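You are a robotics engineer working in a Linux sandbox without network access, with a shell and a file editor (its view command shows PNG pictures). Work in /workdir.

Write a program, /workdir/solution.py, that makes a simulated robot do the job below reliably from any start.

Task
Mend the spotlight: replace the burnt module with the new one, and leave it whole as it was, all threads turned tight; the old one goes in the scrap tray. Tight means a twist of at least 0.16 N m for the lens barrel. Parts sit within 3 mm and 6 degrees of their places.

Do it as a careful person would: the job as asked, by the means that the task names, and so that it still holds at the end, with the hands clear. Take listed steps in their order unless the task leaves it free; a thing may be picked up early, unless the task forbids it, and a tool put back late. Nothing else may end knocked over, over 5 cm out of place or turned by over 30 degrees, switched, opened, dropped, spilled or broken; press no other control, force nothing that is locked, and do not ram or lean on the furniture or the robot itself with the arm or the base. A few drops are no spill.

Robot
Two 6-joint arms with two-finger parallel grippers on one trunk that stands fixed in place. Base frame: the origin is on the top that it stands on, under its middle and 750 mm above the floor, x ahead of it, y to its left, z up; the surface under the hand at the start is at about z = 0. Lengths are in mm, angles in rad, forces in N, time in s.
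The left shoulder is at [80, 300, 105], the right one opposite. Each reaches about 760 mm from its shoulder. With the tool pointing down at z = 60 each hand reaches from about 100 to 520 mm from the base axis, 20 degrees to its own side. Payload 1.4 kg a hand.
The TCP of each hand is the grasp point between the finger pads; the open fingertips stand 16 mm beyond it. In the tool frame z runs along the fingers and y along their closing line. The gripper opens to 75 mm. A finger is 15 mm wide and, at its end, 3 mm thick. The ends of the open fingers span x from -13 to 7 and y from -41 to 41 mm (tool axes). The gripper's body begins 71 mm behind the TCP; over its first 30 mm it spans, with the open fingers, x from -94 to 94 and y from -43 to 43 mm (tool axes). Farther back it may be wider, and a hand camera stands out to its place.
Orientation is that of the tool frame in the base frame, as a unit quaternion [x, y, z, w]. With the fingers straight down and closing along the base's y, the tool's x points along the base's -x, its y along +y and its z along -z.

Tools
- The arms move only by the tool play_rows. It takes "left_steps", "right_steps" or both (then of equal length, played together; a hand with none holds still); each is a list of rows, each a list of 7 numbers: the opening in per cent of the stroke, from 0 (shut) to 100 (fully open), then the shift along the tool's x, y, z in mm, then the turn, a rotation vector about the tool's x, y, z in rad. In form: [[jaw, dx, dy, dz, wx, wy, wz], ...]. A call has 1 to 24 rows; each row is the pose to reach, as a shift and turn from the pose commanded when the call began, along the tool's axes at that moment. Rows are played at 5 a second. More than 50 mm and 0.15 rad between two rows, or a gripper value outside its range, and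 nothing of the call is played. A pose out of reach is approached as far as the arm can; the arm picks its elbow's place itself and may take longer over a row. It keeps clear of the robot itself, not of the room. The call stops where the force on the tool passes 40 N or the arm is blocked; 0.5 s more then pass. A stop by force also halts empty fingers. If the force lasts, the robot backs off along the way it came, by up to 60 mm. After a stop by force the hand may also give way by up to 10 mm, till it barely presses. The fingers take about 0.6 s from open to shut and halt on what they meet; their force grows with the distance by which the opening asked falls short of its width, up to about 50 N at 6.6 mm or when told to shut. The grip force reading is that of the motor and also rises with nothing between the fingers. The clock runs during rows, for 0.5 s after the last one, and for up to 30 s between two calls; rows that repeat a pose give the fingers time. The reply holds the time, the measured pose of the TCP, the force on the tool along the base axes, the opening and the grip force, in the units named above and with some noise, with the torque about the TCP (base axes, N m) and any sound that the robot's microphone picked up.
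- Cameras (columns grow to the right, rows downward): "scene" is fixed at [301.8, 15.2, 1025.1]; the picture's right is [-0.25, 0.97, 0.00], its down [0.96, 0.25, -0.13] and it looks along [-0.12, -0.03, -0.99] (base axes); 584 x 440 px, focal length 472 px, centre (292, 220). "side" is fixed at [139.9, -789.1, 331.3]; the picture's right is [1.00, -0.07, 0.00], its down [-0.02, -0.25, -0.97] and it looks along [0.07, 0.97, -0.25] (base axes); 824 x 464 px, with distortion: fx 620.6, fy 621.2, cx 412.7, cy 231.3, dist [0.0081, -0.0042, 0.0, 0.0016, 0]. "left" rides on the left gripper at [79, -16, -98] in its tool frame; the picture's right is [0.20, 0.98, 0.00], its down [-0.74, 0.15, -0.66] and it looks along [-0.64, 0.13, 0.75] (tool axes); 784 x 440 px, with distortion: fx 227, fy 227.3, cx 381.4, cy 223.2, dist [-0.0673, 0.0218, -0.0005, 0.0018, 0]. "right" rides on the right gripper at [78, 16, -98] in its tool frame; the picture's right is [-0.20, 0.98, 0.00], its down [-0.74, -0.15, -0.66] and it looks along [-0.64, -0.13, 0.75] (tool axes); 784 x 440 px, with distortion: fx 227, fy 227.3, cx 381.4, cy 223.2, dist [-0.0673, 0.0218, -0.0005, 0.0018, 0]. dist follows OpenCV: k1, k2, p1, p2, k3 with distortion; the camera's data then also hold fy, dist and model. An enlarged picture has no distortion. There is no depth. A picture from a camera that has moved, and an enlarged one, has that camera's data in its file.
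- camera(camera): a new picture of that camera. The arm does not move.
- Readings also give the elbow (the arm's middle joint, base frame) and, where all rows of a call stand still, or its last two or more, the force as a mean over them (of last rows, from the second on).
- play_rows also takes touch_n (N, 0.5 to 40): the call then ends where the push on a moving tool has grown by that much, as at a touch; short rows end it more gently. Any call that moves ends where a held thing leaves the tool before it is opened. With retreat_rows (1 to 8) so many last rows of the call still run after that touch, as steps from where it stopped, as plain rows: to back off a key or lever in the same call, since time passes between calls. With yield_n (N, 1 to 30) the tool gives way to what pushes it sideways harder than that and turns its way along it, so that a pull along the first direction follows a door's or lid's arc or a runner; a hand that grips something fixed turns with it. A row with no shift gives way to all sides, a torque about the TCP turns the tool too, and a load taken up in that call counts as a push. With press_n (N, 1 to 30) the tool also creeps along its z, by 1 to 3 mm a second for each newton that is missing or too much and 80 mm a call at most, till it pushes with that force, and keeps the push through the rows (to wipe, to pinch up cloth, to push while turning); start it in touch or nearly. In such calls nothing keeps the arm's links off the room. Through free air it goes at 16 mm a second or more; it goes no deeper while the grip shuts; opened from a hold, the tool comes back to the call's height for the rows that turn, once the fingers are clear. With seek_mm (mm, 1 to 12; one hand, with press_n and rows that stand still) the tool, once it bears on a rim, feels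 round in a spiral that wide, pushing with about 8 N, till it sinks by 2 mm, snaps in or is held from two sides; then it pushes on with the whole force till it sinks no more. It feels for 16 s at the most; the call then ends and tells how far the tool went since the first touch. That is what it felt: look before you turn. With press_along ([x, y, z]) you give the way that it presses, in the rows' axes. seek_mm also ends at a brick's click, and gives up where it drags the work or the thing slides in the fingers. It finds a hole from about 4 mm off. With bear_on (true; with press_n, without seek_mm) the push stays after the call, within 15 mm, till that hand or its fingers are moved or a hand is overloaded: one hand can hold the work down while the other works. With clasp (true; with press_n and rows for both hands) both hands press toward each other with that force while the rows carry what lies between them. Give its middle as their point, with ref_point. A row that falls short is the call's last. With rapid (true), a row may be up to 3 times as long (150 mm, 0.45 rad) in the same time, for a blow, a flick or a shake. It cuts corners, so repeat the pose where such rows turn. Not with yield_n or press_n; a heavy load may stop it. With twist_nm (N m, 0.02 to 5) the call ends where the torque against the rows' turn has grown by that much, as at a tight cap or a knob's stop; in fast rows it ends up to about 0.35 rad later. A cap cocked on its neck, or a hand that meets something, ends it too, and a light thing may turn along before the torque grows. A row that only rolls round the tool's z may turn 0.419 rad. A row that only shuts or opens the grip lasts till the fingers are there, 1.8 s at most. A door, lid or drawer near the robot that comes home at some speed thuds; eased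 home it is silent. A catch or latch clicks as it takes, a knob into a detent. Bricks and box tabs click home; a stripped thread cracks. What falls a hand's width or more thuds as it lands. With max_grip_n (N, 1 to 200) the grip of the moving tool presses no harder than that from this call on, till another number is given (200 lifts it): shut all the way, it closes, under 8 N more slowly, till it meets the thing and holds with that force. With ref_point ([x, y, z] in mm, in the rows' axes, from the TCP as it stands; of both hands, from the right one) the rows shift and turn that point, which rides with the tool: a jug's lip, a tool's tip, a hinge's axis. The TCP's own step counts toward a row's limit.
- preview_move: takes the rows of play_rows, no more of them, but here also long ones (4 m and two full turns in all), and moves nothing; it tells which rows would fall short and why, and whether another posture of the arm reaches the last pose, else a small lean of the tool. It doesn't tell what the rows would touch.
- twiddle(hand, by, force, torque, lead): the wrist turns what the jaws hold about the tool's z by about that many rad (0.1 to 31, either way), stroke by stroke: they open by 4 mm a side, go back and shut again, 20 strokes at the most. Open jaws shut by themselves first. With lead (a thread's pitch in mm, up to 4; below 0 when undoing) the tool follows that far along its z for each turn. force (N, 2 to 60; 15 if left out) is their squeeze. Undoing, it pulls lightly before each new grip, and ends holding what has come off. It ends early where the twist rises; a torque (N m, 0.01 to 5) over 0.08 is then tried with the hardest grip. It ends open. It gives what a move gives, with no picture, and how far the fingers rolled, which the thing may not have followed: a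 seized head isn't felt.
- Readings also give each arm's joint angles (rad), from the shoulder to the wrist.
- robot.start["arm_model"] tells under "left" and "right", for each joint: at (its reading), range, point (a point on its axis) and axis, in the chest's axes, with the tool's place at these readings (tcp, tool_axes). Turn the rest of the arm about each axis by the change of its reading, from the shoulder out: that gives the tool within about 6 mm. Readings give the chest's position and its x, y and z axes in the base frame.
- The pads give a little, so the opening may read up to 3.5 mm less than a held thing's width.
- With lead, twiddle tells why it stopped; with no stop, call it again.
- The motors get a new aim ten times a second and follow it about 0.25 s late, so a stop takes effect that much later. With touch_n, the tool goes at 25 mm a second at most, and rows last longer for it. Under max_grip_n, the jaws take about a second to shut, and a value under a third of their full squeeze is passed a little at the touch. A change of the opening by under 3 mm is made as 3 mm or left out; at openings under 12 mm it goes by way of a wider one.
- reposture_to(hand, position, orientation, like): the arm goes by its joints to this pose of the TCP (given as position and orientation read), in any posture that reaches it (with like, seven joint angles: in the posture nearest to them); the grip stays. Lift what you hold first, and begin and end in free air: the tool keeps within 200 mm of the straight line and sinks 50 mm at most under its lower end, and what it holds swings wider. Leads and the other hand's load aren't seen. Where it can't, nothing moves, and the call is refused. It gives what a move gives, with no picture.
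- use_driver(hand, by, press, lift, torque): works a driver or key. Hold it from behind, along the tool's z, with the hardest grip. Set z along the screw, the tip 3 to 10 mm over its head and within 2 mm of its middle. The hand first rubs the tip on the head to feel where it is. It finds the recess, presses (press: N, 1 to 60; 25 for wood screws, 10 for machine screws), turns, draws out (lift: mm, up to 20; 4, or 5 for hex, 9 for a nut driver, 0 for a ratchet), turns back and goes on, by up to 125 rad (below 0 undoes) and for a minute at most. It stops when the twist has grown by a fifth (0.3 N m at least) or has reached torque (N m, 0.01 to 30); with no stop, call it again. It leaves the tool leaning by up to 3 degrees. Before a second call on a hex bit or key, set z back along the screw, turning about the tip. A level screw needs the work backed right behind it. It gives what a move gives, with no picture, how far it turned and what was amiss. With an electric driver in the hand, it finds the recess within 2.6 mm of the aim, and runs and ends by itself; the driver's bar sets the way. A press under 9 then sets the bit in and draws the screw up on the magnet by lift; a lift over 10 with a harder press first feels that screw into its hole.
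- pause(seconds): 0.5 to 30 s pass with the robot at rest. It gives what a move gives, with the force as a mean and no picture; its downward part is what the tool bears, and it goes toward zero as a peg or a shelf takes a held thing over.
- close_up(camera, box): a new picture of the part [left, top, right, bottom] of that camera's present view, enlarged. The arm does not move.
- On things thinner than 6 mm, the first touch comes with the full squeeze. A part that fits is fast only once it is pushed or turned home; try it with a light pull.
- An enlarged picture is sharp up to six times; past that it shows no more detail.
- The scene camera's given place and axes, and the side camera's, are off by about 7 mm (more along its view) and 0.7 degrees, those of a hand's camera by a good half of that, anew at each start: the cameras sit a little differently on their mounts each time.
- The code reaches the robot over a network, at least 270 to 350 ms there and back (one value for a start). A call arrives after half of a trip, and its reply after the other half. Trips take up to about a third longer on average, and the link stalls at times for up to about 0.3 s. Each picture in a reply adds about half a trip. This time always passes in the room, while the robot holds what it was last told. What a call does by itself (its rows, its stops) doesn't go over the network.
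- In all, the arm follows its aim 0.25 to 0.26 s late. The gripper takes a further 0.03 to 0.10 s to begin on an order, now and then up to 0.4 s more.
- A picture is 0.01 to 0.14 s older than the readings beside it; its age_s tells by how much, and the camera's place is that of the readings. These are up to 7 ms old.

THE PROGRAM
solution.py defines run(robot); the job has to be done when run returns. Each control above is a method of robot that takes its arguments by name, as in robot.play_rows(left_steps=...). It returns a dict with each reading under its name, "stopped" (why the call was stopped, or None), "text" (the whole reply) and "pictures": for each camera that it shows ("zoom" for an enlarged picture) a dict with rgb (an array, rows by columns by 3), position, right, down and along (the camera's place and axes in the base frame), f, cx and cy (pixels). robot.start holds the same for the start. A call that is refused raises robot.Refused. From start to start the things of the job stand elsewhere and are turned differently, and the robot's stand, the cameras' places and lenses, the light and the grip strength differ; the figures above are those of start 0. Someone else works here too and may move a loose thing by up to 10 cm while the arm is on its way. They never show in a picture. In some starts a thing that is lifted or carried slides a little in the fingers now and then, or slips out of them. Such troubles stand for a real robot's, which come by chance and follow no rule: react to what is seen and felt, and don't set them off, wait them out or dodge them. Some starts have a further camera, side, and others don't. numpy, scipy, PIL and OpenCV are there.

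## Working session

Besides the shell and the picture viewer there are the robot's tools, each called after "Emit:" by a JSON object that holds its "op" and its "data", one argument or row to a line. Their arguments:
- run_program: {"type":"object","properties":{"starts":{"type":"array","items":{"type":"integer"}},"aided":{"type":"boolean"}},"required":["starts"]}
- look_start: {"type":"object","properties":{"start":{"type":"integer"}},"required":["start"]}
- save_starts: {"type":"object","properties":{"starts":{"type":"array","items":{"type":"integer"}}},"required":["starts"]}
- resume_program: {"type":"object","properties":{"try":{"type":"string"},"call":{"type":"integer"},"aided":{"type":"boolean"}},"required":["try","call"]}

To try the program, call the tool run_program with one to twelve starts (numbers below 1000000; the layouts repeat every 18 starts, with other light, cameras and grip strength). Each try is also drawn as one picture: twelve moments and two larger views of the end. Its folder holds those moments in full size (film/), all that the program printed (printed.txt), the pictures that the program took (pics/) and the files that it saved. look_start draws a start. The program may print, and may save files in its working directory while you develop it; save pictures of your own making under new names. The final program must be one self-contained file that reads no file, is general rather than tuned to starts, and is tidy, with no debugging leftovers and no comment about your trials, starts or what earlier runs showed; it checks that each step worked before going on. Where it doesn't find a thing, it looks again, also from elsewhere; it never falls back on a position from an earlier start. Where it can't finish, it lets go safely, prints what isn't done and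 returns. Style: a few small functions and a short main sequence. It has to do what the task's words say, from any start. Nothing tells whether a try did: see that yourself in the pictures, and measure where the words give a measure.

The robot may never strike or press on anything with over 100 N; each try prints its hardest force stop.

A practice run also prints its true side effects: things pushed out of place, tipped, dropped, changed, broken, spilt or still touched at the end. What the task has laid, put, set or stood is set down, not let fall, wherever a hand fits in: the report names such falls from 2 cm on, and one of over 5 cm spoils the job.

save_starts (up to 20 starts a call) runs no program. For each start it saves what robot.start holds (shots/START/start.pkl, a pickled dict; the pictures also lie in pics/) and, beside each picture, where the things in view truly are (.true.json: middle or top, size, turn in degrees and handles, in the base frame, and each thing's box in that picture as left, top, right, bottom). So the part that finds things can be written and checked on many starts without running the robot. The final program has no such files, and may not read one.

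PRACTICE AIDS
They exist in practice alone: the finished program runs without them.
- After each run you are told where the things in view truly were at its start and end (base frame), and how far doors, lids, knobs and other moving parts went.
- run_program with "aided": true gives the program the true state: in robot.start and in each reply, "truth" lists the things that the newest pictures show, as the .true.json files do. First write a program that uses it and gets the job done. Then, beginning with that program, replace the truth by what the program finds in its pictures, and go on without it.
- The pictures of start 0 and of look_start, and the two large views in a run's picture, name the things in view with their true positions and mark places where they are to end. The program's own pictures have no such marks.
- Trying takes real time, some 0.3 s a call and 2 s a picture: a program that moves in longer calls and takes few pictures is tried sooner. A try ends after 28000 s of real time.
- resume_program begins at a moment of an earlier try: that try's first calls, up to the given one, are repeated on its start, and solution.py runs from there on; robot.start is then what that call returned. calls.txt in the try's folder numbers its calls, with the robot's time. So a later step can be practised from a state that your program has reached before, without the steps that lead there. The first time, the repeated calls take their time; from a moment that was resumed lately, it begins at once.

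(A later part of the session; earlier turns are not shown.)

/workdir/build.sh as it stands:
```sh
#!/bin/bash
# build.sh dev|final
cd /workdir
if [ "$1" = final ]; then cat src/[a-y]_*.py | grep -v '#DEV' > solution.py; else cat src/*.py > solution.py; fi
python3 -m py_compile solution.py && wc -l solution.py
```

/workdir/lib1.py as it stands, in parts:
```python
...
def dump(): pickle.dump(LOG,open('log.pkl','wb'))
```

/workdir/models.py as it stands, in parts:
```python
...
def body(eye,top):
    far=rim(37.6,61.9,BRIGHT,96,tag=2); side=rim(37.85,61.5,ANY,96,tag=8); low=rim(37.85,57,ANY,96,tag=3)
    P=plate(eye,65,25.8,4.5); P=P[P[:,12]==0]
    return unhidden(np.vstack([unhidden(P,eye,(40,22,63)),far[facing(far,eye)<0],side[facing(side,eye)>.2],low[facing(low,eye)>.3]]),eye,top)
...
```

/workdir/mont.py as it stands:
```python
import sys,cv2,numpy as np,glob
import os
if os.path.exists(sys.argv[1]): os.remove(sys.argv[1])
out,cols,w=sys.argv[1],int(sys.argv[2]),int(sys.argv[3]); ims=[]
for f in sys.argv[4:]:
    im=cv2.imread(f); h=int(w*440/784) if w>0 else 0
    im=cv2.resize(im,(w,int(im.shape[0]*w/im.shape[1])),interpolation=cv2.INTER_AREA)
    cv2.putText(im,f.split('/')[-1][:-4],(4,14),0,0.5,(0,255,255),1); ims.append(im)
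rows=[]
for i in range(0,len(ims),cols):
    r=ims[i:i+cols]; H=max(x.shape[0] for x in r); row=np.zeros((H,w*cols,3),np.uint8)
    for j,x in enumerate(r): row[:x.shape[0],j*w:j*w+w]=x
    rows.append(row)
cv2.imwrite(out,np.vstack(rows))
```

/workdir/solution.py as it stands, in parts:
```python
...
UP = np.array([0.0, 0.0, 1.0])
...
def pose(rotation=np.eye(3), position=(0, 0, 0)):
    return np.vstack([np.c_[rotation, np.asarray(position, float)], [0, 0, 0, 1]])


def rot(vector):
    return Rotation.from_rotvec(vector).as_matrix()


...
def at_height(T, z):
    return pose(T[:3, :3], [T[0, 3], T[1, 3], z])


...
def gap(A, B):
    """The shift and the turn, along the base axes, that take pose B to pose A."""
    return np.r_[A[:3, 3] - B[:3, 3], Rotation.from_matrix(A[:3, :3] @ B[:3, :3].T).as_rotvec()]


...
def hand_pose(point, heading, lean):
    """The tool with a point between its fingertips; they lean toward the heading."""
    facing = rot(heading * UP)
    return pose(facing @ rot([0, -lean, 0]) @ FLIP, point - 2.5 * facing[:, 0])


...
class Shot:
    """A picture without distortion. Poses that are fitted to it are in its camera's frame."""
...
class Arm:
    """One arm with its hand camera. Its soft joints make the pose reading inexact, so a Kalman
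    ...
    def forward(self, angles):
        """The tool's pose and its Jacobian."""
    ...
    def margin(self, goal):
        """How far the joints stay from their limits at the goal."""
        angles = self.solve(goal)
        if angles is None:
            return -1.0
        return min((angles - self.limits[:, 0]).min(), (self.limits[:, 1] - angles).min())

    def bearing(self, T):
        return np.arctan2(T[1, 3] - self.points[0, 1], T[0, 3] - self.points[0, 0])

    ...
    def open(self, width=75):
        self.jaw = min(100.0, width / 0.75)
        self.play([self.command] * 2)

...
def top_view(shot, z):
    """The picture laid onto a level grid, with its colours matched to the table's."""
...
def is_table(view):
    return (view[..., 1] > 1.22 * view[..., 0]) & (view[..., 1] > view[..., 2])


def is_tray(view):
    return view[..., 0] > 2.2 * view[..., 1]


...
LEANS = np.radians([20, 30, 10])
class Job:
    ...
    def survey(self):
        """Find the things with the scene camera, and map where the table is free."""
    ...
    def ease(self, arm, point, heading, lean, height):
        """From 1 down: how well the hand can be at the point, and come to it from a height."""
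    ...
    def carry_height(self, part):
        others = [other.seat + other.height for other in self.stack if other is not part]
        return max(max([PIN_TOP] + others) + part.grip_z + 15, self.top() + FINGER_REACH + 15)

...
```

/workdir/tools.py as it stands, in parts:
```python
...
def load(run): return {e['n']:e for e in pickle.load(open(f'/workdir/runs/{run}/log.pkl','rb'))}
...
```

View /workdir/v/a.png

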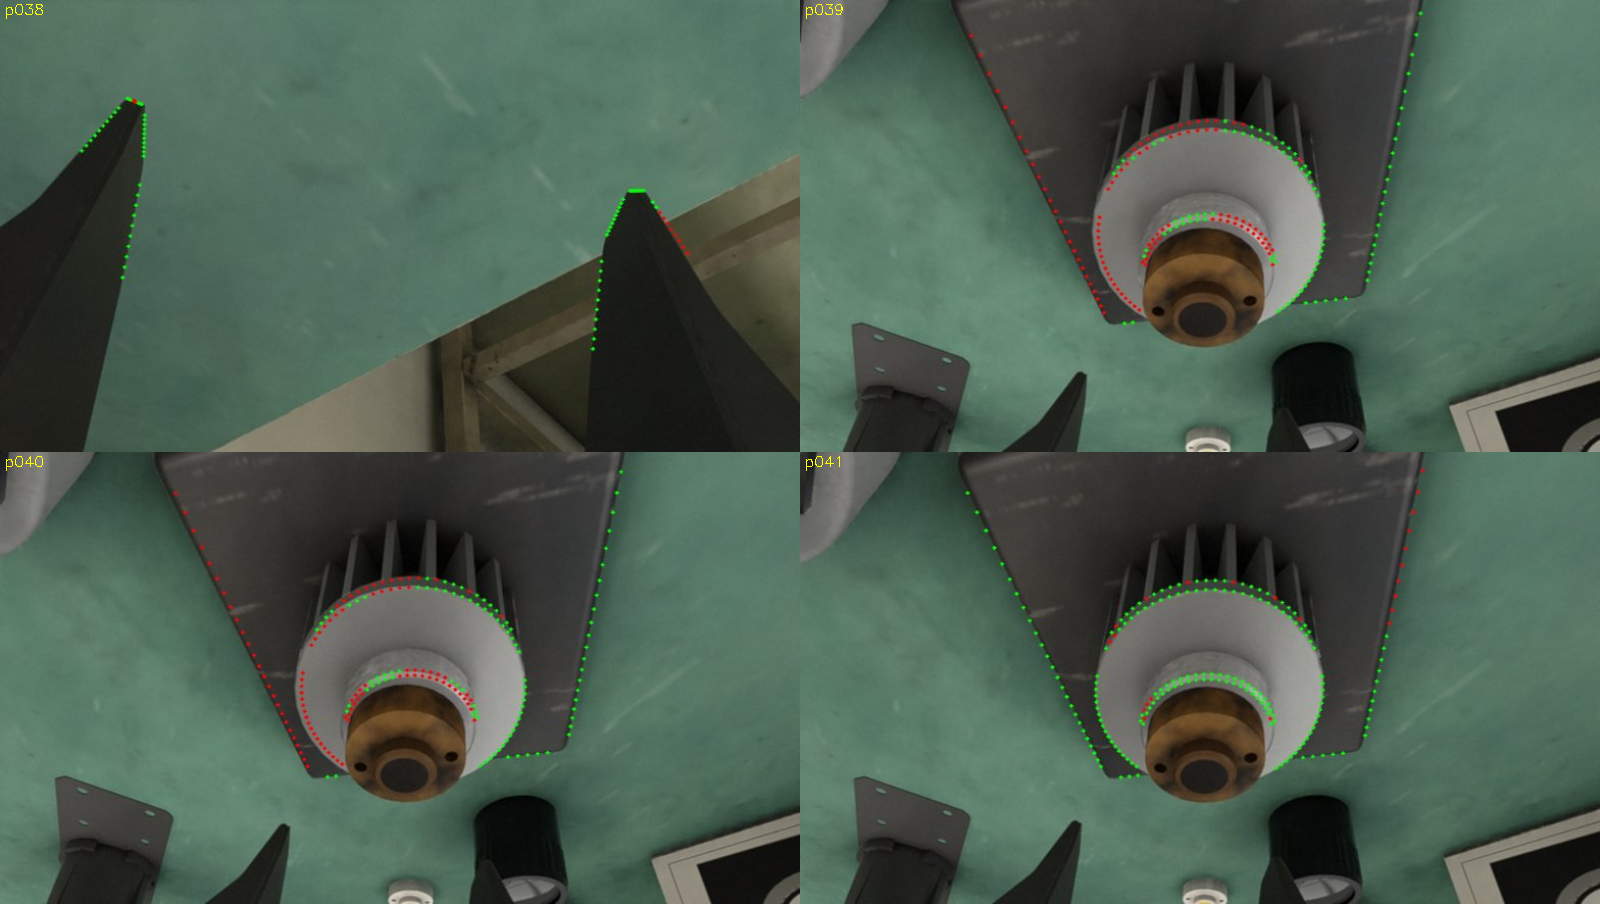

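```bash
cd /workdir && cat > s3.py <<'E'
exec(open('solution.py').read()); import json, sys
from PIL import Image
def pic(path):
    j=json.load(open(path+'.json')); j['rgb']=np.array(Image.open(path+'.png').convert('RGB')); return j
print(open('runs/015_start2/pics/004_zoom.json').read())
s=pickle.load(open('shots/2/start.pkl','rb'))
p=pic('runs/015_start2/pics/004_zoom')
class R:
    start=s
    def close_up(self,camera,box): return {'pictures':{'zoom':p}}
j=Job(R()); j.rest=lambda a:None; dev_image=lambda *a:None
j.survey(); print(j.body.pose)
c=j.clutter; d=norm(c[:,:2]-j.body.pose[:2,3],axis=1); print(c[d<130])
pt=j.barrel.pose[:3,3]+46*UP; print(j.carry_height(j.barrel))
for a in j.arms:
  for l in LEANS:
    g=hand_pose(pt,a.bearing(j.body.pose),l); print(a.side,l,a.margin(g),a.margin(at_height(g,j.carry_height(j.barrel))), j.ease(a,pt,a.bearing(j.body.pose),l,j.carry_height(j.barrel)))
print(j.arms[0].limits, j.arms[0].points)
E
python3 s3.py
```

```text
{"position": [24.4, 110.2, 949.2], "right": [-0.4562, -0.8899, 0.0], "down": [-0.836, 0.4286, -0.3427], "along": [0.305, -0.1564, -0.9394], "f": 504.9, "cx": 292.0, "cy": 220.0, "age_s": 0.112}
[0 0s] find new module 0.9246893 [ 348. -258.    0.] [178.87 175.04 147.97]
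[[   1.    0.    0.  638.]
 [   0.    1.    0. -480.]
 [   0.    0.    1.    0.]
 [   0.    0.    0.    1.]]
[[ 592. -360.  300.]
 [ 600. -368.  300.]
 [ 600. -360.  300.]
 [ 608. -368.  300.]
 [ 608. -360.  300.]
 [ 616. -376.  300.]
 [ 616. -368.  300.]
 [ 616. -360.  300.]
 [ 616. -352.  300.]
 [ 624. -376.  300.]
 [ 624. -368.  300.]
 [ 624. -360.  300.]
 [ 624. -352.  300.]]
168.2
right 0.3490658503988659 -1.0 -1.0 -6.666666666666667
right 0.5235987755982988 -1.0 -1.0 -6.666666666666667
right 0.17453292519943295 -1.0 -1.0 -6.666666666666667
left 0.3490658503988659 -1.0 -1.0 -6.666666666666667
left 0.5235987755982988 -1.0 -1.0 -6.666666666666667
left 0.17453292519943295 -1.0 -1.0 -6.666666666666667
[[-2.58  3.02]
 [-1.54  2.06]
 [ 0.03  3.05]
 [-1.54  1.54]
 [ 0.03  3.11]
 [-2.06  2.06]] [[  60.1 -300.    64.4]
 [  80.1 -299.8  105.3]
 [ 197.1 -298.8  342. ]
 [ 448.8 -296.6  358.5]
 [ 486.2 -296.3  283.4]
 [ 445.7 -296.3  249.2]]
```

```bash
cd /workdir && cat > x2.py <<'E'

def run(robot):
    arm = Arm(robot, 'left'); out = []
    def test(poses):
        rows = [[100.0, *gap(inv(arm.command) @ T, pose()).tolist()] for T in poses]
        try: r = robot.preview_move(left_steps=rows)
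        except robot.Refused as e: return 'REFUSED ' + str(e)
        return r['text']
    zs = np.arange(200, 10, -10)
    n = 0
    for bearing in (0.0,):
      for lean in (10, 20, 30):
        for swing in (0, 30, -30, 60, -60, 90):
          for r in (130, 150, 170, 190, 210, 230, 250):
            p = arm.points[0] * [1, 1, 0] + r * rot(bearing * UP)[:, 0]
            poses = [hand_pose(p + z * UP, bearing + np.radians(swing), np.radians(lean)) for z in zs]
            t = test(poses); out.append((bearing, lean, swing, r, poses, t))
            if n < 4: print(t)
            n += 1
    zs = np.arange(20, 210, 10)
    for lean in (10, 20, 30):
        for swing in (0, 30, 60):
          for r in (420, 450, 480, 510, 540, 570):
            p = arm.points[0] * [1, 1, 0] + r * rot(-1.1 * UP)[:, 0]
            poses = [hand_pose(p + z * UP, -1.1 + np.radians(swing), np.radians(lean)) for z in zs]
            t = test(poses); out.append((-1.1, lean, swing, r, poses, t))
    zs = np.arange(200, 10, -10)
    for x in (110, 130, 150, 170, 190):
        for y in (60, 0, -60):
          for h in (-135, -105, -75, -45, -15, 15):
            poses = [hand_pose(np.array([x, y, z]), np.radians(h), np.radians(20)) for z in zs]
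            t = test(poses); out.append(('pole', x, y, h, poses, t))
    pickle.dump((out, robot.start), open('prev.pkl', 'wb'))
E
cat src/*.py x2.py > solution.py; ls shots | wc -l
```

```text
18
```

Emit:
{"op": "run_program", "data": {
  "starts": [0]
}}

```text
start 0: the program ran to its end; ended at 100 s after 270 calls; force stops 0; side effects: none; picture: runs/016_start0/film.png
truly, at the start (base frame, mm): spotlight body middle [235.0, 17.0, 41.0], turned -67.0 degrees; new module middle [192.0, -181.0, 9.0], turned -35.0 degrees; reflector cup middle [235.0, 17.0, 96.0], turned -67.0 degrees; lens barrel middle [235.0, 17.0, 91.0], turned -67.0 degrees; burnt module middle [235.0, 17.0, 83.0], turned -67.0 degrees; scrap top [255.0, 290.0, 4.0], turned -87.0 degrees; scrap tray middle [255.0, 290.0, 14.0], turned -87.0 degrees; blue tote middle [625.0, -400.0, 50.0], turned -91.0 degrees; leaflet middle [570.0, 91.0, 133.0], turned -76.0 degrees
truly, at the end (base frame, mm): spotlight body middle [235.0, 17.0, 41.0], turned -67.0 degrees; new module middle [192.0, -181.0, 9.0], turned -35.0 degrees; reflector cup middle [235.0, 17.0, 96.0], turned -67.0 degrees; lens barrel middle [235.0, 17.0, 91.0], turned -67.0 degrees; burnt module middle [235.0, 17.0, 83.0], turned -67.0 degrees; scrap top [255.0, 290.0, 4.0], turned -87.0 degrees; scrap tray middle [255.0, 290.0, 14.0], turned -87.0 degrees; blue tote middle [625.0, -400.0, 50.0], turned -91.0 degrees; leaflet middle [570.0, 91.0, 133.0], turned -76.0 degrees
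left hand would fall short: row 1, 2, 12, 13, 14, 15, 16, 17, 18, 19 (row 1: joint 4 at its end (1 is at the shoulder); short by 19.0 mm and 0.017 rad; no clear posture reaches the last pose from here; it does with the tool turned by [0.0, 0.524, 0.0] rad about the base axes)
left hand would fall short: row 1, 13, 14, 15, 16, 17, 18, 19 (row 1: joint 4 at its end (1 is at the shoulder); short by 5.0 mm and 0.0 rad; no clear posture reaches the last pose from here; it does with the tool turned by [-0.367, 0.367, -0.07] rad about the base axes)
left hand would fall short: row 15, 16, 17, 18, 19 (row 15: the arm would meet the robot's body; short by 4.0 mm and 0.0 rad; no clear posture reaches the last pose from here; it does with the tool turned by [-0.175, 0.192, -0.035] rad about the base axes)
every row is in reach
```

```bash
cd /workdir && ./build.sh dev && cat > s4.py <<'E'
exec(open('solution.py').read())
out,start=pickle.load(open('runs/016_start0/prev.pkl','rb'))
class R: pass
R.start=start; arm=Arm(R,'left')
def rows(t):
    m=re.search(r'fall short: row ([\d, ]+) \((.*?);',t)
    return ([int(k)-1 for k in m.group(1).split(',')], m.group(2)) if m else ([], t[:40])
for b,lean,swing,r,poses,t in out:
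    bad,why=rows(t)
    if b==0.0 and r>=250: continue
    if not bad and b!=-1.1: continue
    line=''.join('x' if k in bad else '.' for k in range(len(poses)))
    mine=''.join('x' if arm.margin(T)<0 else 'o' if arm.margin(T)<0.1 else '.' for T in poses)
    if b==-1.1 and not bad and set(mine)=={'.'}: continue
    print(b,lean,swing,r,line,mine,why[:60])
E
python3 s4.py
```

```text
1015 solution.py
0.0 10 0 130 xx.........xxxxxxxx xxooo.............. row 1: joint 4 at its end (1 is at the shoulder)
0.0 10 0 150 x...........xxxxxxx xooo............... row 1: joint 4 at its end (1 is at the shoulder)
0.0 10 0 170 ..............xxxxx ooo................ row 15: the arm would meet the robot's body
0.0 10 30 130 xx................. xxooo.............. row 1: joint 4 at its end (1 is at the shoulder)
0.0 10 30 150 x.................. xooo............... row 1: joint 4 at its end (1 is at the shoulder)
0.0 10 -30 130 xx..........xxxxxxx xxooo.............. row 1: joint 4 at its end (1 is at the shoulder)
0.0 10 -30 150 x.............xxxxx xooo............... row 1: joint 4 at its end (1 is at the shoulder)
0.0 10 60 130 xxxx............xxx xxxxooo............ row 1: joint 4 at its end (1 is at the shoulder)
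0.0 10 60 150 xxx................ xxxooo............. row 1: joint 4 at its end (1 is at the shoulder)
0.0 10 60 170 xx................. xxooo.............. row 1: joint 4 at its end (1 is at the shoulder)
0.0 10 60 190 x.................. xxoo............... row 1: joint 4 at its end (1 is at the shoulder)
0.0 10 60 210 x.................. xooo............... row 1: joint 4 at its end (1 is at the shoulder)
0.0 10 60 230 x.................. xoo................ row 1: joint 4 at its end (1 is at the shoulder)
0.0 10 -60 130 xxxx...........xxxx xxxxooo............ row 1: joint 4 at its end (1 is at the shoulder)
0.0 10 -60 150 xxx................ xxxooo............. row 1: joint 4 at its end (1 is at the shoulder)
0.0 10 -60 170 xx................. xxooo.............. row 1: joint 4 at its end (1 is at the shoulder)
0.0 10 -60 190 x.................. xxoo............... row 1: joint 4 at its end (1 is at the shoulder)
0.0 10 -60 210 x.................. xooo............... row 1: joint 4 at its end (1 is at the shoulder)
0.0 10 -60 230 x.................. xoo................ row 1: joint 4 at its end (1 is at the shoulder)
0.0 10 90 130 xxxxxx.........xxxx xxxxxxooo.......... row 1: joint 4 at its end (1 is at the shoulder)
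0.0 10 90 150 xxxxx.............. xxxxxooo........... row 1: joint 4 at its end (1 is at the shoulder)
0.0 10 90 170 xxxx............... xxxxxoo............ row 1: joint 4 at its end (1 is at the shoulder)
0.0 10 90 190 xxxx............... xxxxoo............. row 1: joint 4 at its end (1 is at the shoulder)
0.0 10 90 210 xxx................ xxxooo............. row 1: joint 4 at its end (1 is at the shoulder)
0.0 10 90 230 xxx................ xxxooo............. row 1: joint 4 at its end (1 is at the shoulder)
0.0 20 0 130 .........xxxxxxxxxx oo................. row 10: the arm would meet the robot's body
0.0 20 0 150 ..........xxxxxxxxx o.................. row 11: the arm would meet the robot's body
0.0 20 0 170 ...........xxxxxxxx ................... row 12: the arm would meet the robot's body
0.0 20 0 190 ..............xxxxx ................... row 15: the arm would meet the robot's body
0.0 20 -30 130 ...........xxxxxxxx ooo................ row 12: the arm would meet the robot's body
0.0 20 -30 150 .............xxxxxx oo................. row 14: the arm would meet the robot's body
0.0 20 -30 170 ...............xxxx o.................. row 16: the arm would meet the robot's body
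0.0 20 60 130 xxxx..........xxxxx xxxxooo............ row 1: joint 4 at its end (1 is at the shoulder)
0.0 20 60 150 xx................. xxxoo.............. row 1: joint 4 at its end (1 is at the shoulder)
0.0 20 60 170 x.................. xooo............... row 1: joint 4 at its end (1 is at the shoulder)
0.0 20 -60 130 xxxx.........xxxxxx xxxxooo............ row 1: joint 4 at its end (1 is at the shoulder)
0.0 20 -60 150 xx................. xxxoo.............. row 1: joint 4 at its end (1 is at the shoulder)
0.0 20 -60 170 x.................. xooo............... row 1: joint 4 at its end (1 is at the shoulder)
0.0 20 90 130 xxxxxxxx.......xxxx xxxxxxxxooo........ row 1: joint 4 at its end (1 is at the shoulder)
0.0 20 90 150 xxxxxxx............ xxxxxxxoo.......... row 1: joint 4 at its end (1 is at the shoulder)
0.0 20 90 170 xxxxxx............. xxxxxxoo........... row 1: joint 4 at its end (1 is at the shoulder)
0.0 20 90 190 xxxxx.............. xxxxxooo........... row 1: joint 4 at its end (1 is at the shoulder)
0.0 20 90 210 xxxx............... xxxxooo............ row 1: joint 4 at its end (1 is at the shoulder)
0.0 20 90 230 xxxx............... xxxxoo............. row 1: joint 4 at its end (1 is at the shoulder)
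0.0 30 0 130 .......xxxxxxxxxxxx ................... row 8: the arm would meet the robot's body
0.0 30 0 150 ........xxxxxxxxxxx ................... row 9: the arm would meet the robot's body
0.0 30 0 170 .........xxxxxxxxxx ................... row 10: the arm would meet the robot's body
0.0 30 0 190 ...........xxxxxxxx ................... row 12: the arm would meet the robot's body
0.0 30 0 210 .............xxxxxx ................... row 14: the arm would meet the robot's body
0.0 30 -30 130 ..........xxxxxxxxx oo................. row 11: the arm would meet the robot's body
0.0 30 -30 150 ...........xxxxxxxx ................... row 12: the arm would meet the robot's body
0.0 30 -30 170 .............xxxxxx ................... row 14: the arm would meet the robot's body
0.0 30 60 130 xxxxx........xxxxxx xxxxxooo........... row 1: joint 4 at its end (1 is at the shoulder)
0.0 30 60 150 xxx................ xxxooo............. row 1: joint 4 at its end (1 is at the shoulder)
0.0 30 60 170 x.................. xxoo............... row 1: joint 4 at its end (1 is at the shoulder)
0.0 30 -60 130 xxxxx.......xxxxxxx xxxxxooo........... row 1: joint 4 at its end (1 is at the shoulder)
0.0 30 -60 150 xxx................ xxxooo............. row 1: joint 4 at its end (1 is at the shoulder)
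0.0 30 -60 170 x.................. xxoo............... row 1: joint 4 at its end (1 is at the shoulder)
0.0 30 90 130 xxxxxxxxxx......xxx xxxxxxxxxxooooooooo row 1: joint 4 at its end (1 is at the shoulder)
0.0 30 90 150 xxxxxxxxx.......... xxxxxxxxxoo........ row 1: joint 4 at its end (1 is at the shoulder)
0.0 30 90 170 xxxxxxxx........... xxxxxxxxoo......... row 1: joint 4 at its end (1 is at the shoulder)
0.0 30 90 190 xxxxxxx............ xxxxxxxoo.......... row 1: joint 4 at its end (1 is at the shoulder)
0.0 30 90 210 xxxxxx............. xxxxxxooo.......... row 1: joint 4 at its end (1 is at the shoulder)
0.0 30 90 230 xxxxx.............. xxxxxooo........... row 1: joint 4 at its end (1 is at the shoulder)
-1.1 10 0 420 ...............xxxx .............ooxxxx row 16: joint 4 at its end (1 is at the shoulder)
-1.1 10 0 450 ............xxxxxxx ..........ooxxxxxxx row 13: joint 4 at its end (1 is at the shoulder)
-1.1 10 0 480 .........xxxxxxxxxx .......oxxxxxxxxxxx row 10: joint 4 at its end (1 is at the shoulder)
-1.1 10 0 510 ..xxxxxxxxxxxxxxxxx .xxxxxxxxxxxxxxxxxx row 3: joint 4 at its end (1 is at the shoulder)
-1.1 10 0 540 xxxxxxxxxxxxxxxxxxx xxxxxxxxxxxxxxxxxxx row 1: joint 4 at its end (1 is at the shoulder)
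-1.1 10 0 570 xxxxxxxxxxxxxxxxxxx xxxxxxxxxxxxxxxxxxx row 1: joint 4 at its end (1 is at the shoulder)
-1.1 10 30 420 ...............xxxx ............ooxxxxx row 16: joint 4 at its end (1 is at the shoulder)
-1.1 10 30 450 ............xxxxxxx ..........oxxxxxxxx row 13: joint 4 at its end (1 is at the shoulder)
-1.1 10 30 480 ........xxxxxxxxxxx ......ooxxxxxxxxxxx row 9: joint 4 at its end (1 is at the shoulder)
-1.1 10 30 510 ..xxxxxxxxxxxxxxxxx .xxxxxxxxxxxxxxxxxx row 3: joint 4 at its end (1 is at the shoulder)
-1.1 10 30 540 xxxxxxxxxxxxxxxxxxx xxxxxxxxxxxxxxxxxxx row 1: joint 4 at its end (1 is at the shoulder)
-1.1 10 30 570 xxxxxxxxxxxxxxxxxxx xxxxxxxxxxxxxxxxxxx row 1: joint 4 at its end (1 is at the shoulder)
-1.1 10 60 420 .............xxxxxx ...........ooxxxxxx row 14: joint 4 at its end (1 is at the shoulder)
-1.1 10 60 450 ...........xxxxxxxx .........oxxxxxxxxx row 12: joint 4 at its end (1 is at the shoulder)
-1.1 10 60 480 ........xxxxxxxxxxx .....ooxxxxxxxxxxxx row 9: joint 4 at its end (1 is at the shoulder)
-1.1 10 60 510 ..xxxxxxxxxxxxxxxxx oxxxxxxxxxxxxxxxxxx row 3: joint 4 at its end (1 is at the shoulder)
-1.1 10 60 540 xxxxxxxxxxxxxxxxxxx xxxxxxxxxxxxxxxxxxx row 1: joint 4 at its end (1 is at the shoulder)
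-1.1 10 60 570 xxxxxxxxxxxxxxxxxxx xxxxxxxxxxxxxxxxxxx row 1: joint 4 at its end (1 is at the shoulder)
-1.1 20 0 450 ................... .................ox every row is in reach
-1.1 20 0 480 ................xxx ..............oxxxx row 17: joint 4 at its end (1 is at the shoulder)
-1.1 20 0 510 ...........xxxxxxxx ...........xxxxxxxx row 12: joint 4 at its end (1 is at the shoulder)
-1.1 20 0 540 .....xxxxxxxxxxxxxx .....xxxxxxxxxxxxxx row 6: the arm can't take that pose from this posture
-1.1 20 0 570 xxxxxxxxxxxxxxxxxxx xxxxxxxxxxxxxxxxxxx row 1: the arm can't take that pose from this posture
-1.1 20 30 420 ................... ..................o every row is in reach
-1.1 20 30 450 ..................x ................oxx row 19: joint 4 at its end (1 is at the shoulder)
-1.1 20 30 480 ...............xxxx .............oxxxxx row 16: joint 4 at its end (1 is at the shoulder)
-1.1 20 30 510 ..........xxxxxxxxx .........oxxxxxxxxx row 11: joint 4 at its end (1 is at the shoulder)
-1.1 20 30 540 ..xxxxxxxxxxxxxxxxx ...xxxxxxxxxxxxxxxx row 3: the arm would meet the other arm
-1.1 20 30 570 xxxxxxxxxxxxxxxxxxx xxxxxxxxxxxxxxxxxxx row 1: the arm can't take that pose from this posture
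-1.1 20 60 420 ................xxx ..............ooxxx row 17: joint 4 at its end (1 is at the shoulder)
-1.1 20 60 450 ..............xxxxx ............ooxxxxx row 15: joint 4 at its end (1 is at the shoulder)
-1.1 20 60 480 ...........xxxxxxxx .........ooxxxxxxxx row 12: joint 4 at its end (1 is at the shoulder)
-1.1 20 60 510 .......xxxxxxxxxxxx .....oxxxxxxxxxxxxx row 8: joint 4 at its end (1 is at the shoulder)
-1.1 20 60 540 xxxxxxxxxxxxxxxxxxx xxxxxxxxxxxxxxxxxxx row 1: joint 4 at its end (1 is at the shoulder)
-1.1 20 60 570 xxxxxxxxxxxxxxxxxxx xxxxxxxxxxxxxxxxxxx row 1: joint 4 at its end (1 is at the shoulder)
-1.1 30 0 510 ..................x ..................x row 19: the arm can't take that pose from this posture
-1.1 30 0 540 ..............xxxxx ..............xxxxx row 15: the arm can't take that pose from this posture
-1.1 30 0 570 .........xxxxxxxxxx ........xxxxxxxxxxx row 10: the arm can't take that pose from this posture
-1.1 30 30 510 .................xx ................xxx row 18: joint 4 at its end (1 is at the shoulder)
-1.1 30 30 540 ............xxxxxxx ............xxxxxxx row 13: the arm can't take that pose from this posture
-1.1 30 30 570 .xxxxxxxxxxxxxxxxxx ......xxxxxxxxxxxxx row 2: the arm would meet the other arm
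-1.1 30 60 420 ................... .................oo every row is in reach
-1.1 30 60 450 .................xx ...............ooxx row 18: joint 4 at its end (1 is at the shoulder)
-1.1 30 60 480 ...............xxxx .............oxxxxx row 16: joint 4 at its end (1 is at the shoulder)
-1.1 30 60 510 ...........xxxxxxxx .........oxxxxxxxxx row 12: joint 4 at its end (1 is at the shoulder)
-1.1 30 60 540 .....xxxxxxxxxxxxxx ....xxxxxxxxxxxxxxx row 6: the arm can't take that pose from this posture
-1.1 30 60 570 xxxxxxxxxxxxxxxxxxx xxxxxxxxxxxxxxxxxxx row 1: the arm would meet the other arm
pole 110 60 15 xxxx....xxxxxxxxxxx xxxxooo............ row 1: joint 4 at its end (1 is at the shoulder)
pole 110 0 -135 ..................x xxxxxxxxxxxxxxxxxxx row 19: the arm would meet the robot's body
pole 110 0 -15 ......xxxxxxxxxxxxx oo................. row 7: the arm would meet the robot's body
pole 110 0 15 xxxx............... xxxxxxxxxxxx....... row 1: joint 4 at its end (1 is at the shoulder)
pole 110 -60 -45 ............xxxxxxx ................... row 13: the arm would meet the robot's body
pole 110 -60 -15 x.................. xxxxxxxxxxxxx...... row 1: joint 4 at its end (1 is at the shoulder)
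pole 110 -60 15 xxxxxx............. xxxxxxxxxxxxx...... row 1: joint 4 at its end (1 is at the shoulder)
pole 130 60 15 xxx...........xxxxx xxxooo............. row 1: joint 4 at its end (1 is at the shoulder)
pole 130 0 -15 ...........xxxxxxxx oo................. row 12: the arm would meet the robot's body
pole 130 0 15 xxxx............... xxxxooo............ row 1: joint 4 at its end (1 is at the shoulder)
pole 130 -60 -45 .................xx ................... row 18: the arm would meet the robot's body
pole 130 -60 -15 x.................. xoo................ row 1: joint 4 at its end (1 is at the shoulder)
pole 130 -60 15 xxxxxx............. xxxxxxoo........... row 1: joint 4 at its end (1 is at the shoulder)
pole 150 60 15 xx...............xx xxxoo.............. row 1: joint 4 at its end (1 is at the shoulder)
pole 150 0 -15 .................xx o.................. row 18: the arm would meet the robot's body
pole 150 0 15 xxx................ xxxxoo............. row 1: joint 4 at its end (1 is at the shoulder)
pole 150 -60 15 xxxxx.............. xxxxxxoo........... row 1: joint 4 at its end (1 is at the shoulder)
pole 170 60 15 xx................. xxooo.............. row 1: joint 4 at its end (1 is at the shoulder)
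pole 170 0 15 xxx................ xxxooo............. row 1: joint 4 at its end (1 is at the shoulder)
pole 170 -60 -135 x.................. xxxxxxxxxxxxxxxxxxx row 1: joint 4 at its end (1 is at the shoulder)
pole 170 -60 15 xxxxx.............. xxxxxooo........... row 1: joint 4 at its end (1 is at the shoulder)
pole 190 60 -135 x.................. xxxxxxxxxxxxxxxxxxx row 1: joint 4 at its end (1 is at the shoulder)
pole 190 60 15 x.................. xooo............... row 1: joint 4 at its end (1 is at the shoulder)
pole 190 0 15 xx................. xxxoo.............. row 1: joint 4 at its end (1 is at the shoulder)
pole 190 -60 -135 x.................. xxxxxxxxxxxxxxxxxxx row 1: joint 4 at its end (1 is at the shoulder)
pole 190 -60 15 xxxxx.............. xxxxxooo........... row 1: joint 4 at its end (1 is at the shoulder)
```

```bash
cd /workdir && grep -E '^\[(55|56|57) ' runs/015_start3/printed.txt | cut -c1-260; for s in 0 1 3 4 5; do grep -E 'mount|sweep' runs/015_start$s/printed.txt; grep -m3 ' fix ' runs/015_start$s/printed.txt; done; echo; grep -h ' fix ' runs/015_start*/printed.txt | awk '{print $4}' | sort -n | head -20 | tr '\n' ' '; echo; for n in 'lens barrel' 'reflector cup' 'burnt module' 'new module'; do echo $n; grep -h "see $n" runs/015_start*/printed.txt | awk '{print $6}' | sort -n | head -24 | tr '\n' ' '; echo; done
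```

```text
[55 334s] fix 0.97 [-0.6  0.4 -0.1] [ 0.3 -0.1  0.1]
[55 334s] see burnt module 0.69 [ 0.1  0.1 -0.1] [ 0.  -0.  -0.1] at [ -0.7  -2.  102.3] [ -0.9  -0.2 -90. ] TRUE [206.0, -154.0] yaw -27.0 tilt 1 z 102.0
[55 340s]    play r 22  p [210.3 220.5  48.1] lag [-4.5  5.3 14.9] [ 2.  -0.5 -0.1] F [-0.1, 2.4, 0.2] Mz 0.04 open 37.3
[56 340s] see burnt module 0.83 [-0.  -0.1  0.1] [-0.   0.   0.2]  TRUE [218.0, 226.0] yaw -12.0 tilt 3 z 23.0
[56 342s]    play r 2  p [209.5 219.7  37.9] lag [-3.8  5.9 13.6] [ 2.1 -0.6 -0.1] F [0.1, 1.5, -0.1] Mz 0.02 open 37.3
[56 345s]    play r 9 {'touch_n': 4} p [211.1 226.9  27.4] lag [-5.3 -1.3 -6.5] [-0.4 -0.  -0.1] F [0.4, -0.6, 0.9] Mz 0.01 open 37.3 stopped in row 9 (right hand): the force on the tool changed by as much as was asked; the commanded pose now lies on the row's
[56 346s]    play r 2  p [211.6 225.7  27.6] lag [-0.5  1.2 -0.1] [ 0.2 -0.   0.1] F [-0.8, -1.6, -0.1] Mz 0.02 open 54.3
[56 348s]    play r 4  p [211.6 226.4  55.3] lag [-0.4  0.9 -0.8] [ 0.3 -0.1 -0. ] F [-0.7, -3.0, -0.1] Mz -0.02 open 54.3
[57 348s] see burnt module 0.99 [-0.   0.6 -0.9] [ 1.   0.6 -0.1]  TRUE [220.0, 233.0] yaw -13.0 tilt 0 z 4.0
[57 348s] STEP put_on new module
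[57 354s]    play r 21  p [ 201.5 -160.6  116.4] lag [-0.4 -2.  -2.5] [-0.1  0.1 -0.1] F [-0.2, 1.0, 1.1] Mz -0.02 open 54.3
[1 10s] mount left [ 78.1  -12.59 -94.57] [0.36, 0.85, 0.85, 0.38, 0.5]
[1 10s] sweep [-114.68   -4.67]
[2 16s] fix 0.92 [-4.3  7.9 -4.5] [ 2.8 -0.2 -0.7]
[3 20s] fix 0.91 [ 1.  -0.1  0.8] [0.2 0.  0.2]
[4 27s] fix 0.90 [-3.9  0.2 -0.8] [-0.1  0.2  0.2]
[1 9s] mount right [ 79.51  15.09 -87.36] [0.56, 0.72, 0.38, 0.35, 0.34]
[1 9s] sweep [ 12.01 122.02]
[2 16s] fix 0.99 [  3.1 -13.    0.2] [-1.1 -1.8  2. ]
[3 19s] fix 0.92 [-1.2  2.3 -0.1] [1.3 0.4 0.2]
[4 26s] fix 0.87 [ 1.3 -2.5  0.3] [-1.3 -0.1 -0.2]
[1 10s] mount right [ 80.3   18.15 -97.81] [0.38, 0.4, 0.74, 0.74, 0.36]
[1 10s] sweep [44.57 99.58]
[60 363s] mount left [ 75.36 -17.87 -92.56] [0.38, 0.81, 0.81, 0.35, 0.44]
[128 776s]    play r 24 {'twist_nm': 0.3} p [ 203.8 -164.5  104.9] lag [-2.9  1.1  0.9] [  3.2   1.4 -39. ] F [0.2, 1.1, -0.4] Mz -0.18 open 53.8 stopped in row 3 (right hand): the torque grew by the amount asked; the commanded pose is now the measured one
[2 17s] fix 0.73 [ -5.9 -26.2  -4.5] [-0.8  3.8 -0.5]
[3 21s] fix 0.98 [0.9 3.2 0.1] [-1.4  0.3 -0.3]
[4 26s] fix 0.95 [ 1.4 -0.2 -1.1] [0.1 0.  0.2]
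[1 10s] mount right [  85.8    15.67 -100.46] [0.48, 0.36, 0.44, 0.78, 0.76]
[1 10s] sweep [-36.09  73.92]
[2 15s] fix 0.90 [  1.9 -24.1  -2.1] [ 0.3  2.  -0.5]
[3 19s] fix 0.96 [-1.6 -0.9  0.5] [-0.4  0.1  0.1]
[4 25s] fix 0.98 [ 1.4 -1.3  0.4] [ 0.3 -0.2  0.2]
[1 10s] mount right [ 84.42  13.17 -93.43] [0.46, 0.45, 0.82, 0.82, 0.49]
[1 10s] sweep [ 33.31 124.98]
[38 251s] mount left [ 79.52 -14.44 -99.98] [0.29, 0.52, 0.86, 0.84, 0.38]
[105 657s]    play r 24 {'twist_nm': 0.3} p [168.2  -4.5 107.9] lag [-1.8 -1.3 -2.4] [  0.8   0.9 -27.5] F [-0.1, 1.3, 0.1] Mz -0.06 open 53.2 stopped in row 11 (right hand): the torque grew by the amount asked; the commanded pose is now the measured one
[2 18s] fix 0.94 [  9.1 -10.5  -5.6] [-1.2  2.1 -1. ]
[3 22s] fix 0.94 [-0.6 -0.6  1.1] [-0.6 -0.1 -0.1]
[4 28s] fix 0.93 [ 0.5 -0.7 -1. ] [-0.1  0.5  0.3]

0.47 0.49 0.62 0.64 0.73 0.86 0.87 0.88 0.88 0.88 0.88 0.88 0.88 0.88 0.89 0.89 0.89 0.89 0.90 0.90 
lens barrel
0.77 0.80 0.82 0.83 0.83 0.83 0.83 0.84 0.84 0.85 0.85 0.85 0.85 0.85 0.85 0.85 0.85 0.85 0.85 0.85 0.86 0.86 0.86 0.87 
reflector cup
0.23 0.26 0.26 0.27 0.28 0.72 0.76 0.89 0.89 0.89 0.91 0.92 0.92 0.94 0.94 0.94 0.94 0.94 0.94 0.94 0.94 0.95 0.95 0.95 
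burnt module
0.12 0.67 0.67 0.68 0.68 0.69 0.69 0.70 0.71 0.71 0.73 0.76 0.76 0.83 0.85 0.93 0.95 0.96 0.97 0.98 0.98 0.98 0.98 0.98 
new module
0.80 0.80 0.81 0.81 0.82 0.82 0.82 0.82 0.85 0.87 0.87 0.88 0.88 0.88 0.88 0.89 0.89 0.89 0.90 0.90 0.92 0.92 0.92 0.94 
```

```bash
cd /workdir && python3 mont.py v/a.png 3 620 runs/015_start1/p039.jpg runs/015_start1/p041.jpg runs/015_start3/p053.jpg runs/015_start5/p036.jpg runs/015_start5/p047.jpg runs/015_start1/p052.jpg runs/015_start3/p056.jpg runs/015_start0/p041.jpg runs/015_start3/p087.jpg
```

```text
(no output)
```

View /workdir/v/a.png

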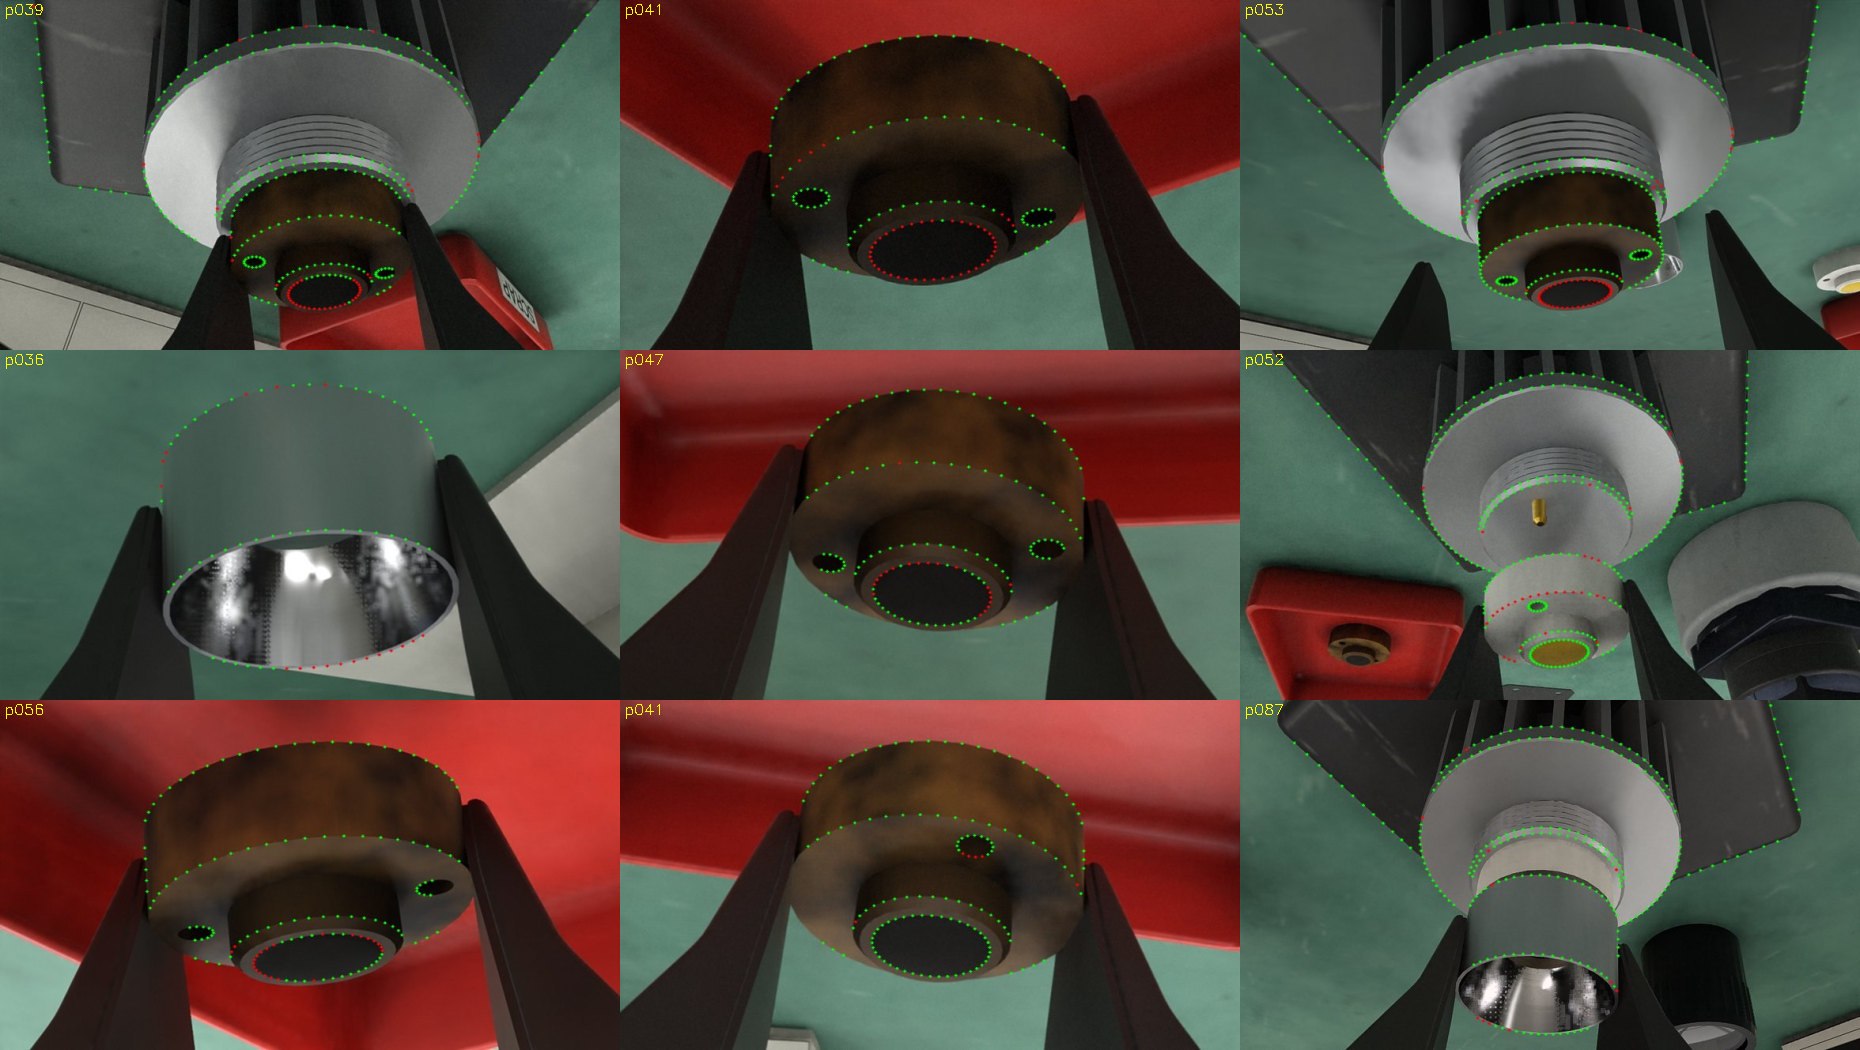

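```bash
cd /workdir && grep -E ' fix 0\.[4-7]' runs/015_start*/printed.txt | cut -c1-150; cat > s5.py <<'E'
exec(open('solution.py').read()); import json, glob
from PIL import Image
def pic(path):
    j=json.load(open(path+'.json')); j['rgb']=np.array(Image.open(path+'.png').convert('RGB')); return j
ims=[]
for s in (0,1,3,4,5):
    sc=json.load(open(f'runs/015_start{s}/pics/000_scene.json'))
    fs=[f[:-5] for f in sorted(glob.glob(f'runs/015_start{s}/pics/*_zoom.json')) if norm(np.subtract(json.load(open(f)).get('position',0),sc['position']))<1]
    print(s,len(fs),sc['position'])
    if len(fs)<2: continue
    v=top_view(Shot(pic(fs[-1])),15); m=np.zeros_like(v); m[is_table(v)]=(0,90,0); m[(v[...,0]>1.45*v[...,1])&(v[...,2]>.75*v[...,1])]=(255,160,160); m[is_tray(v)]=(255,0,0)
    print('  tray',np.percentile(v[is_tray(v)],[5,50,95],axis=0).round().tolist())
    ims.append(np.hstack([v,m])[40:270].clip(0,255).astype(np.uint8)[:,:,::-1])
cv2.imwrite('v/a.png',cv2.resize(np.vstack(ims),None,fx=1.7,fy=1.7))
class R: start=pickle.load(open('shots/2/start.pkl','rb'))
a=Arm(R,'right')
for d in (0,.5,1,1.1): q=a.zero.copy(); q[2]+=d; print(d,norm(a.forward(q)[0][:3,3]-a.points[1]))
E
python3 s5.py
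```

```text
runs/015_start1/printed.txt:[27 197s] fix 0.64 [-0.5 -2.9  1.1] [ 0.8 -1.  -0.2]
runs/015_start3/printed.txt:[2 17s] fix 0.73 [ -5.9 -26.2  -4.5] [-0.8  3.8 -0.5]
runs/015_start4/printed.txt:[27 193s] fix 0.62 [-1.5 -1.2  0.4] [ 0.1 -1.  -0.2]
runs/015_start5/printed.txt:[39 261s] fix 0.47 [  0.5 -17.2   4.7] [-1.8 -3.   0.2]
runs/015_start5/printed.txt:[40 280s] fix 0.49 [  0.2 -17.2   5.1] [-1.7 -2.9  0.1]
0 4 [301.8, 15.2, 1025.1]
  tray [[97.0, 19.0, 16.0], [133.0, 41.0, 37.0], [157.0, 50.0, 46.0]]
1 4 [87.3, -122.9, 1008.1]
  tray [[103.0, 19.0, 16.0], [144.0, 44.0, 39.0], [168.0, 57.0, 51.0]]
3 1 [89.5, 78.0, 986.0]
4 5 [313.1, -73.6, 995.4]
  tray [[101.0, 23.0, 19.0], [138.0, 43.0, 39.0], [160.0, 53.0, 47.0]]
5 3 [-107.9, -136.6, 995.3]
  tray [[85.0, 13.0, 10.0], [139.0, 44.0, 39.0], [173.0, 68.0, 65.0]]
0 318.25169284702946
0.5 194.5678702854753
1 65.0987167374981
1.1 44.430735316435715
```

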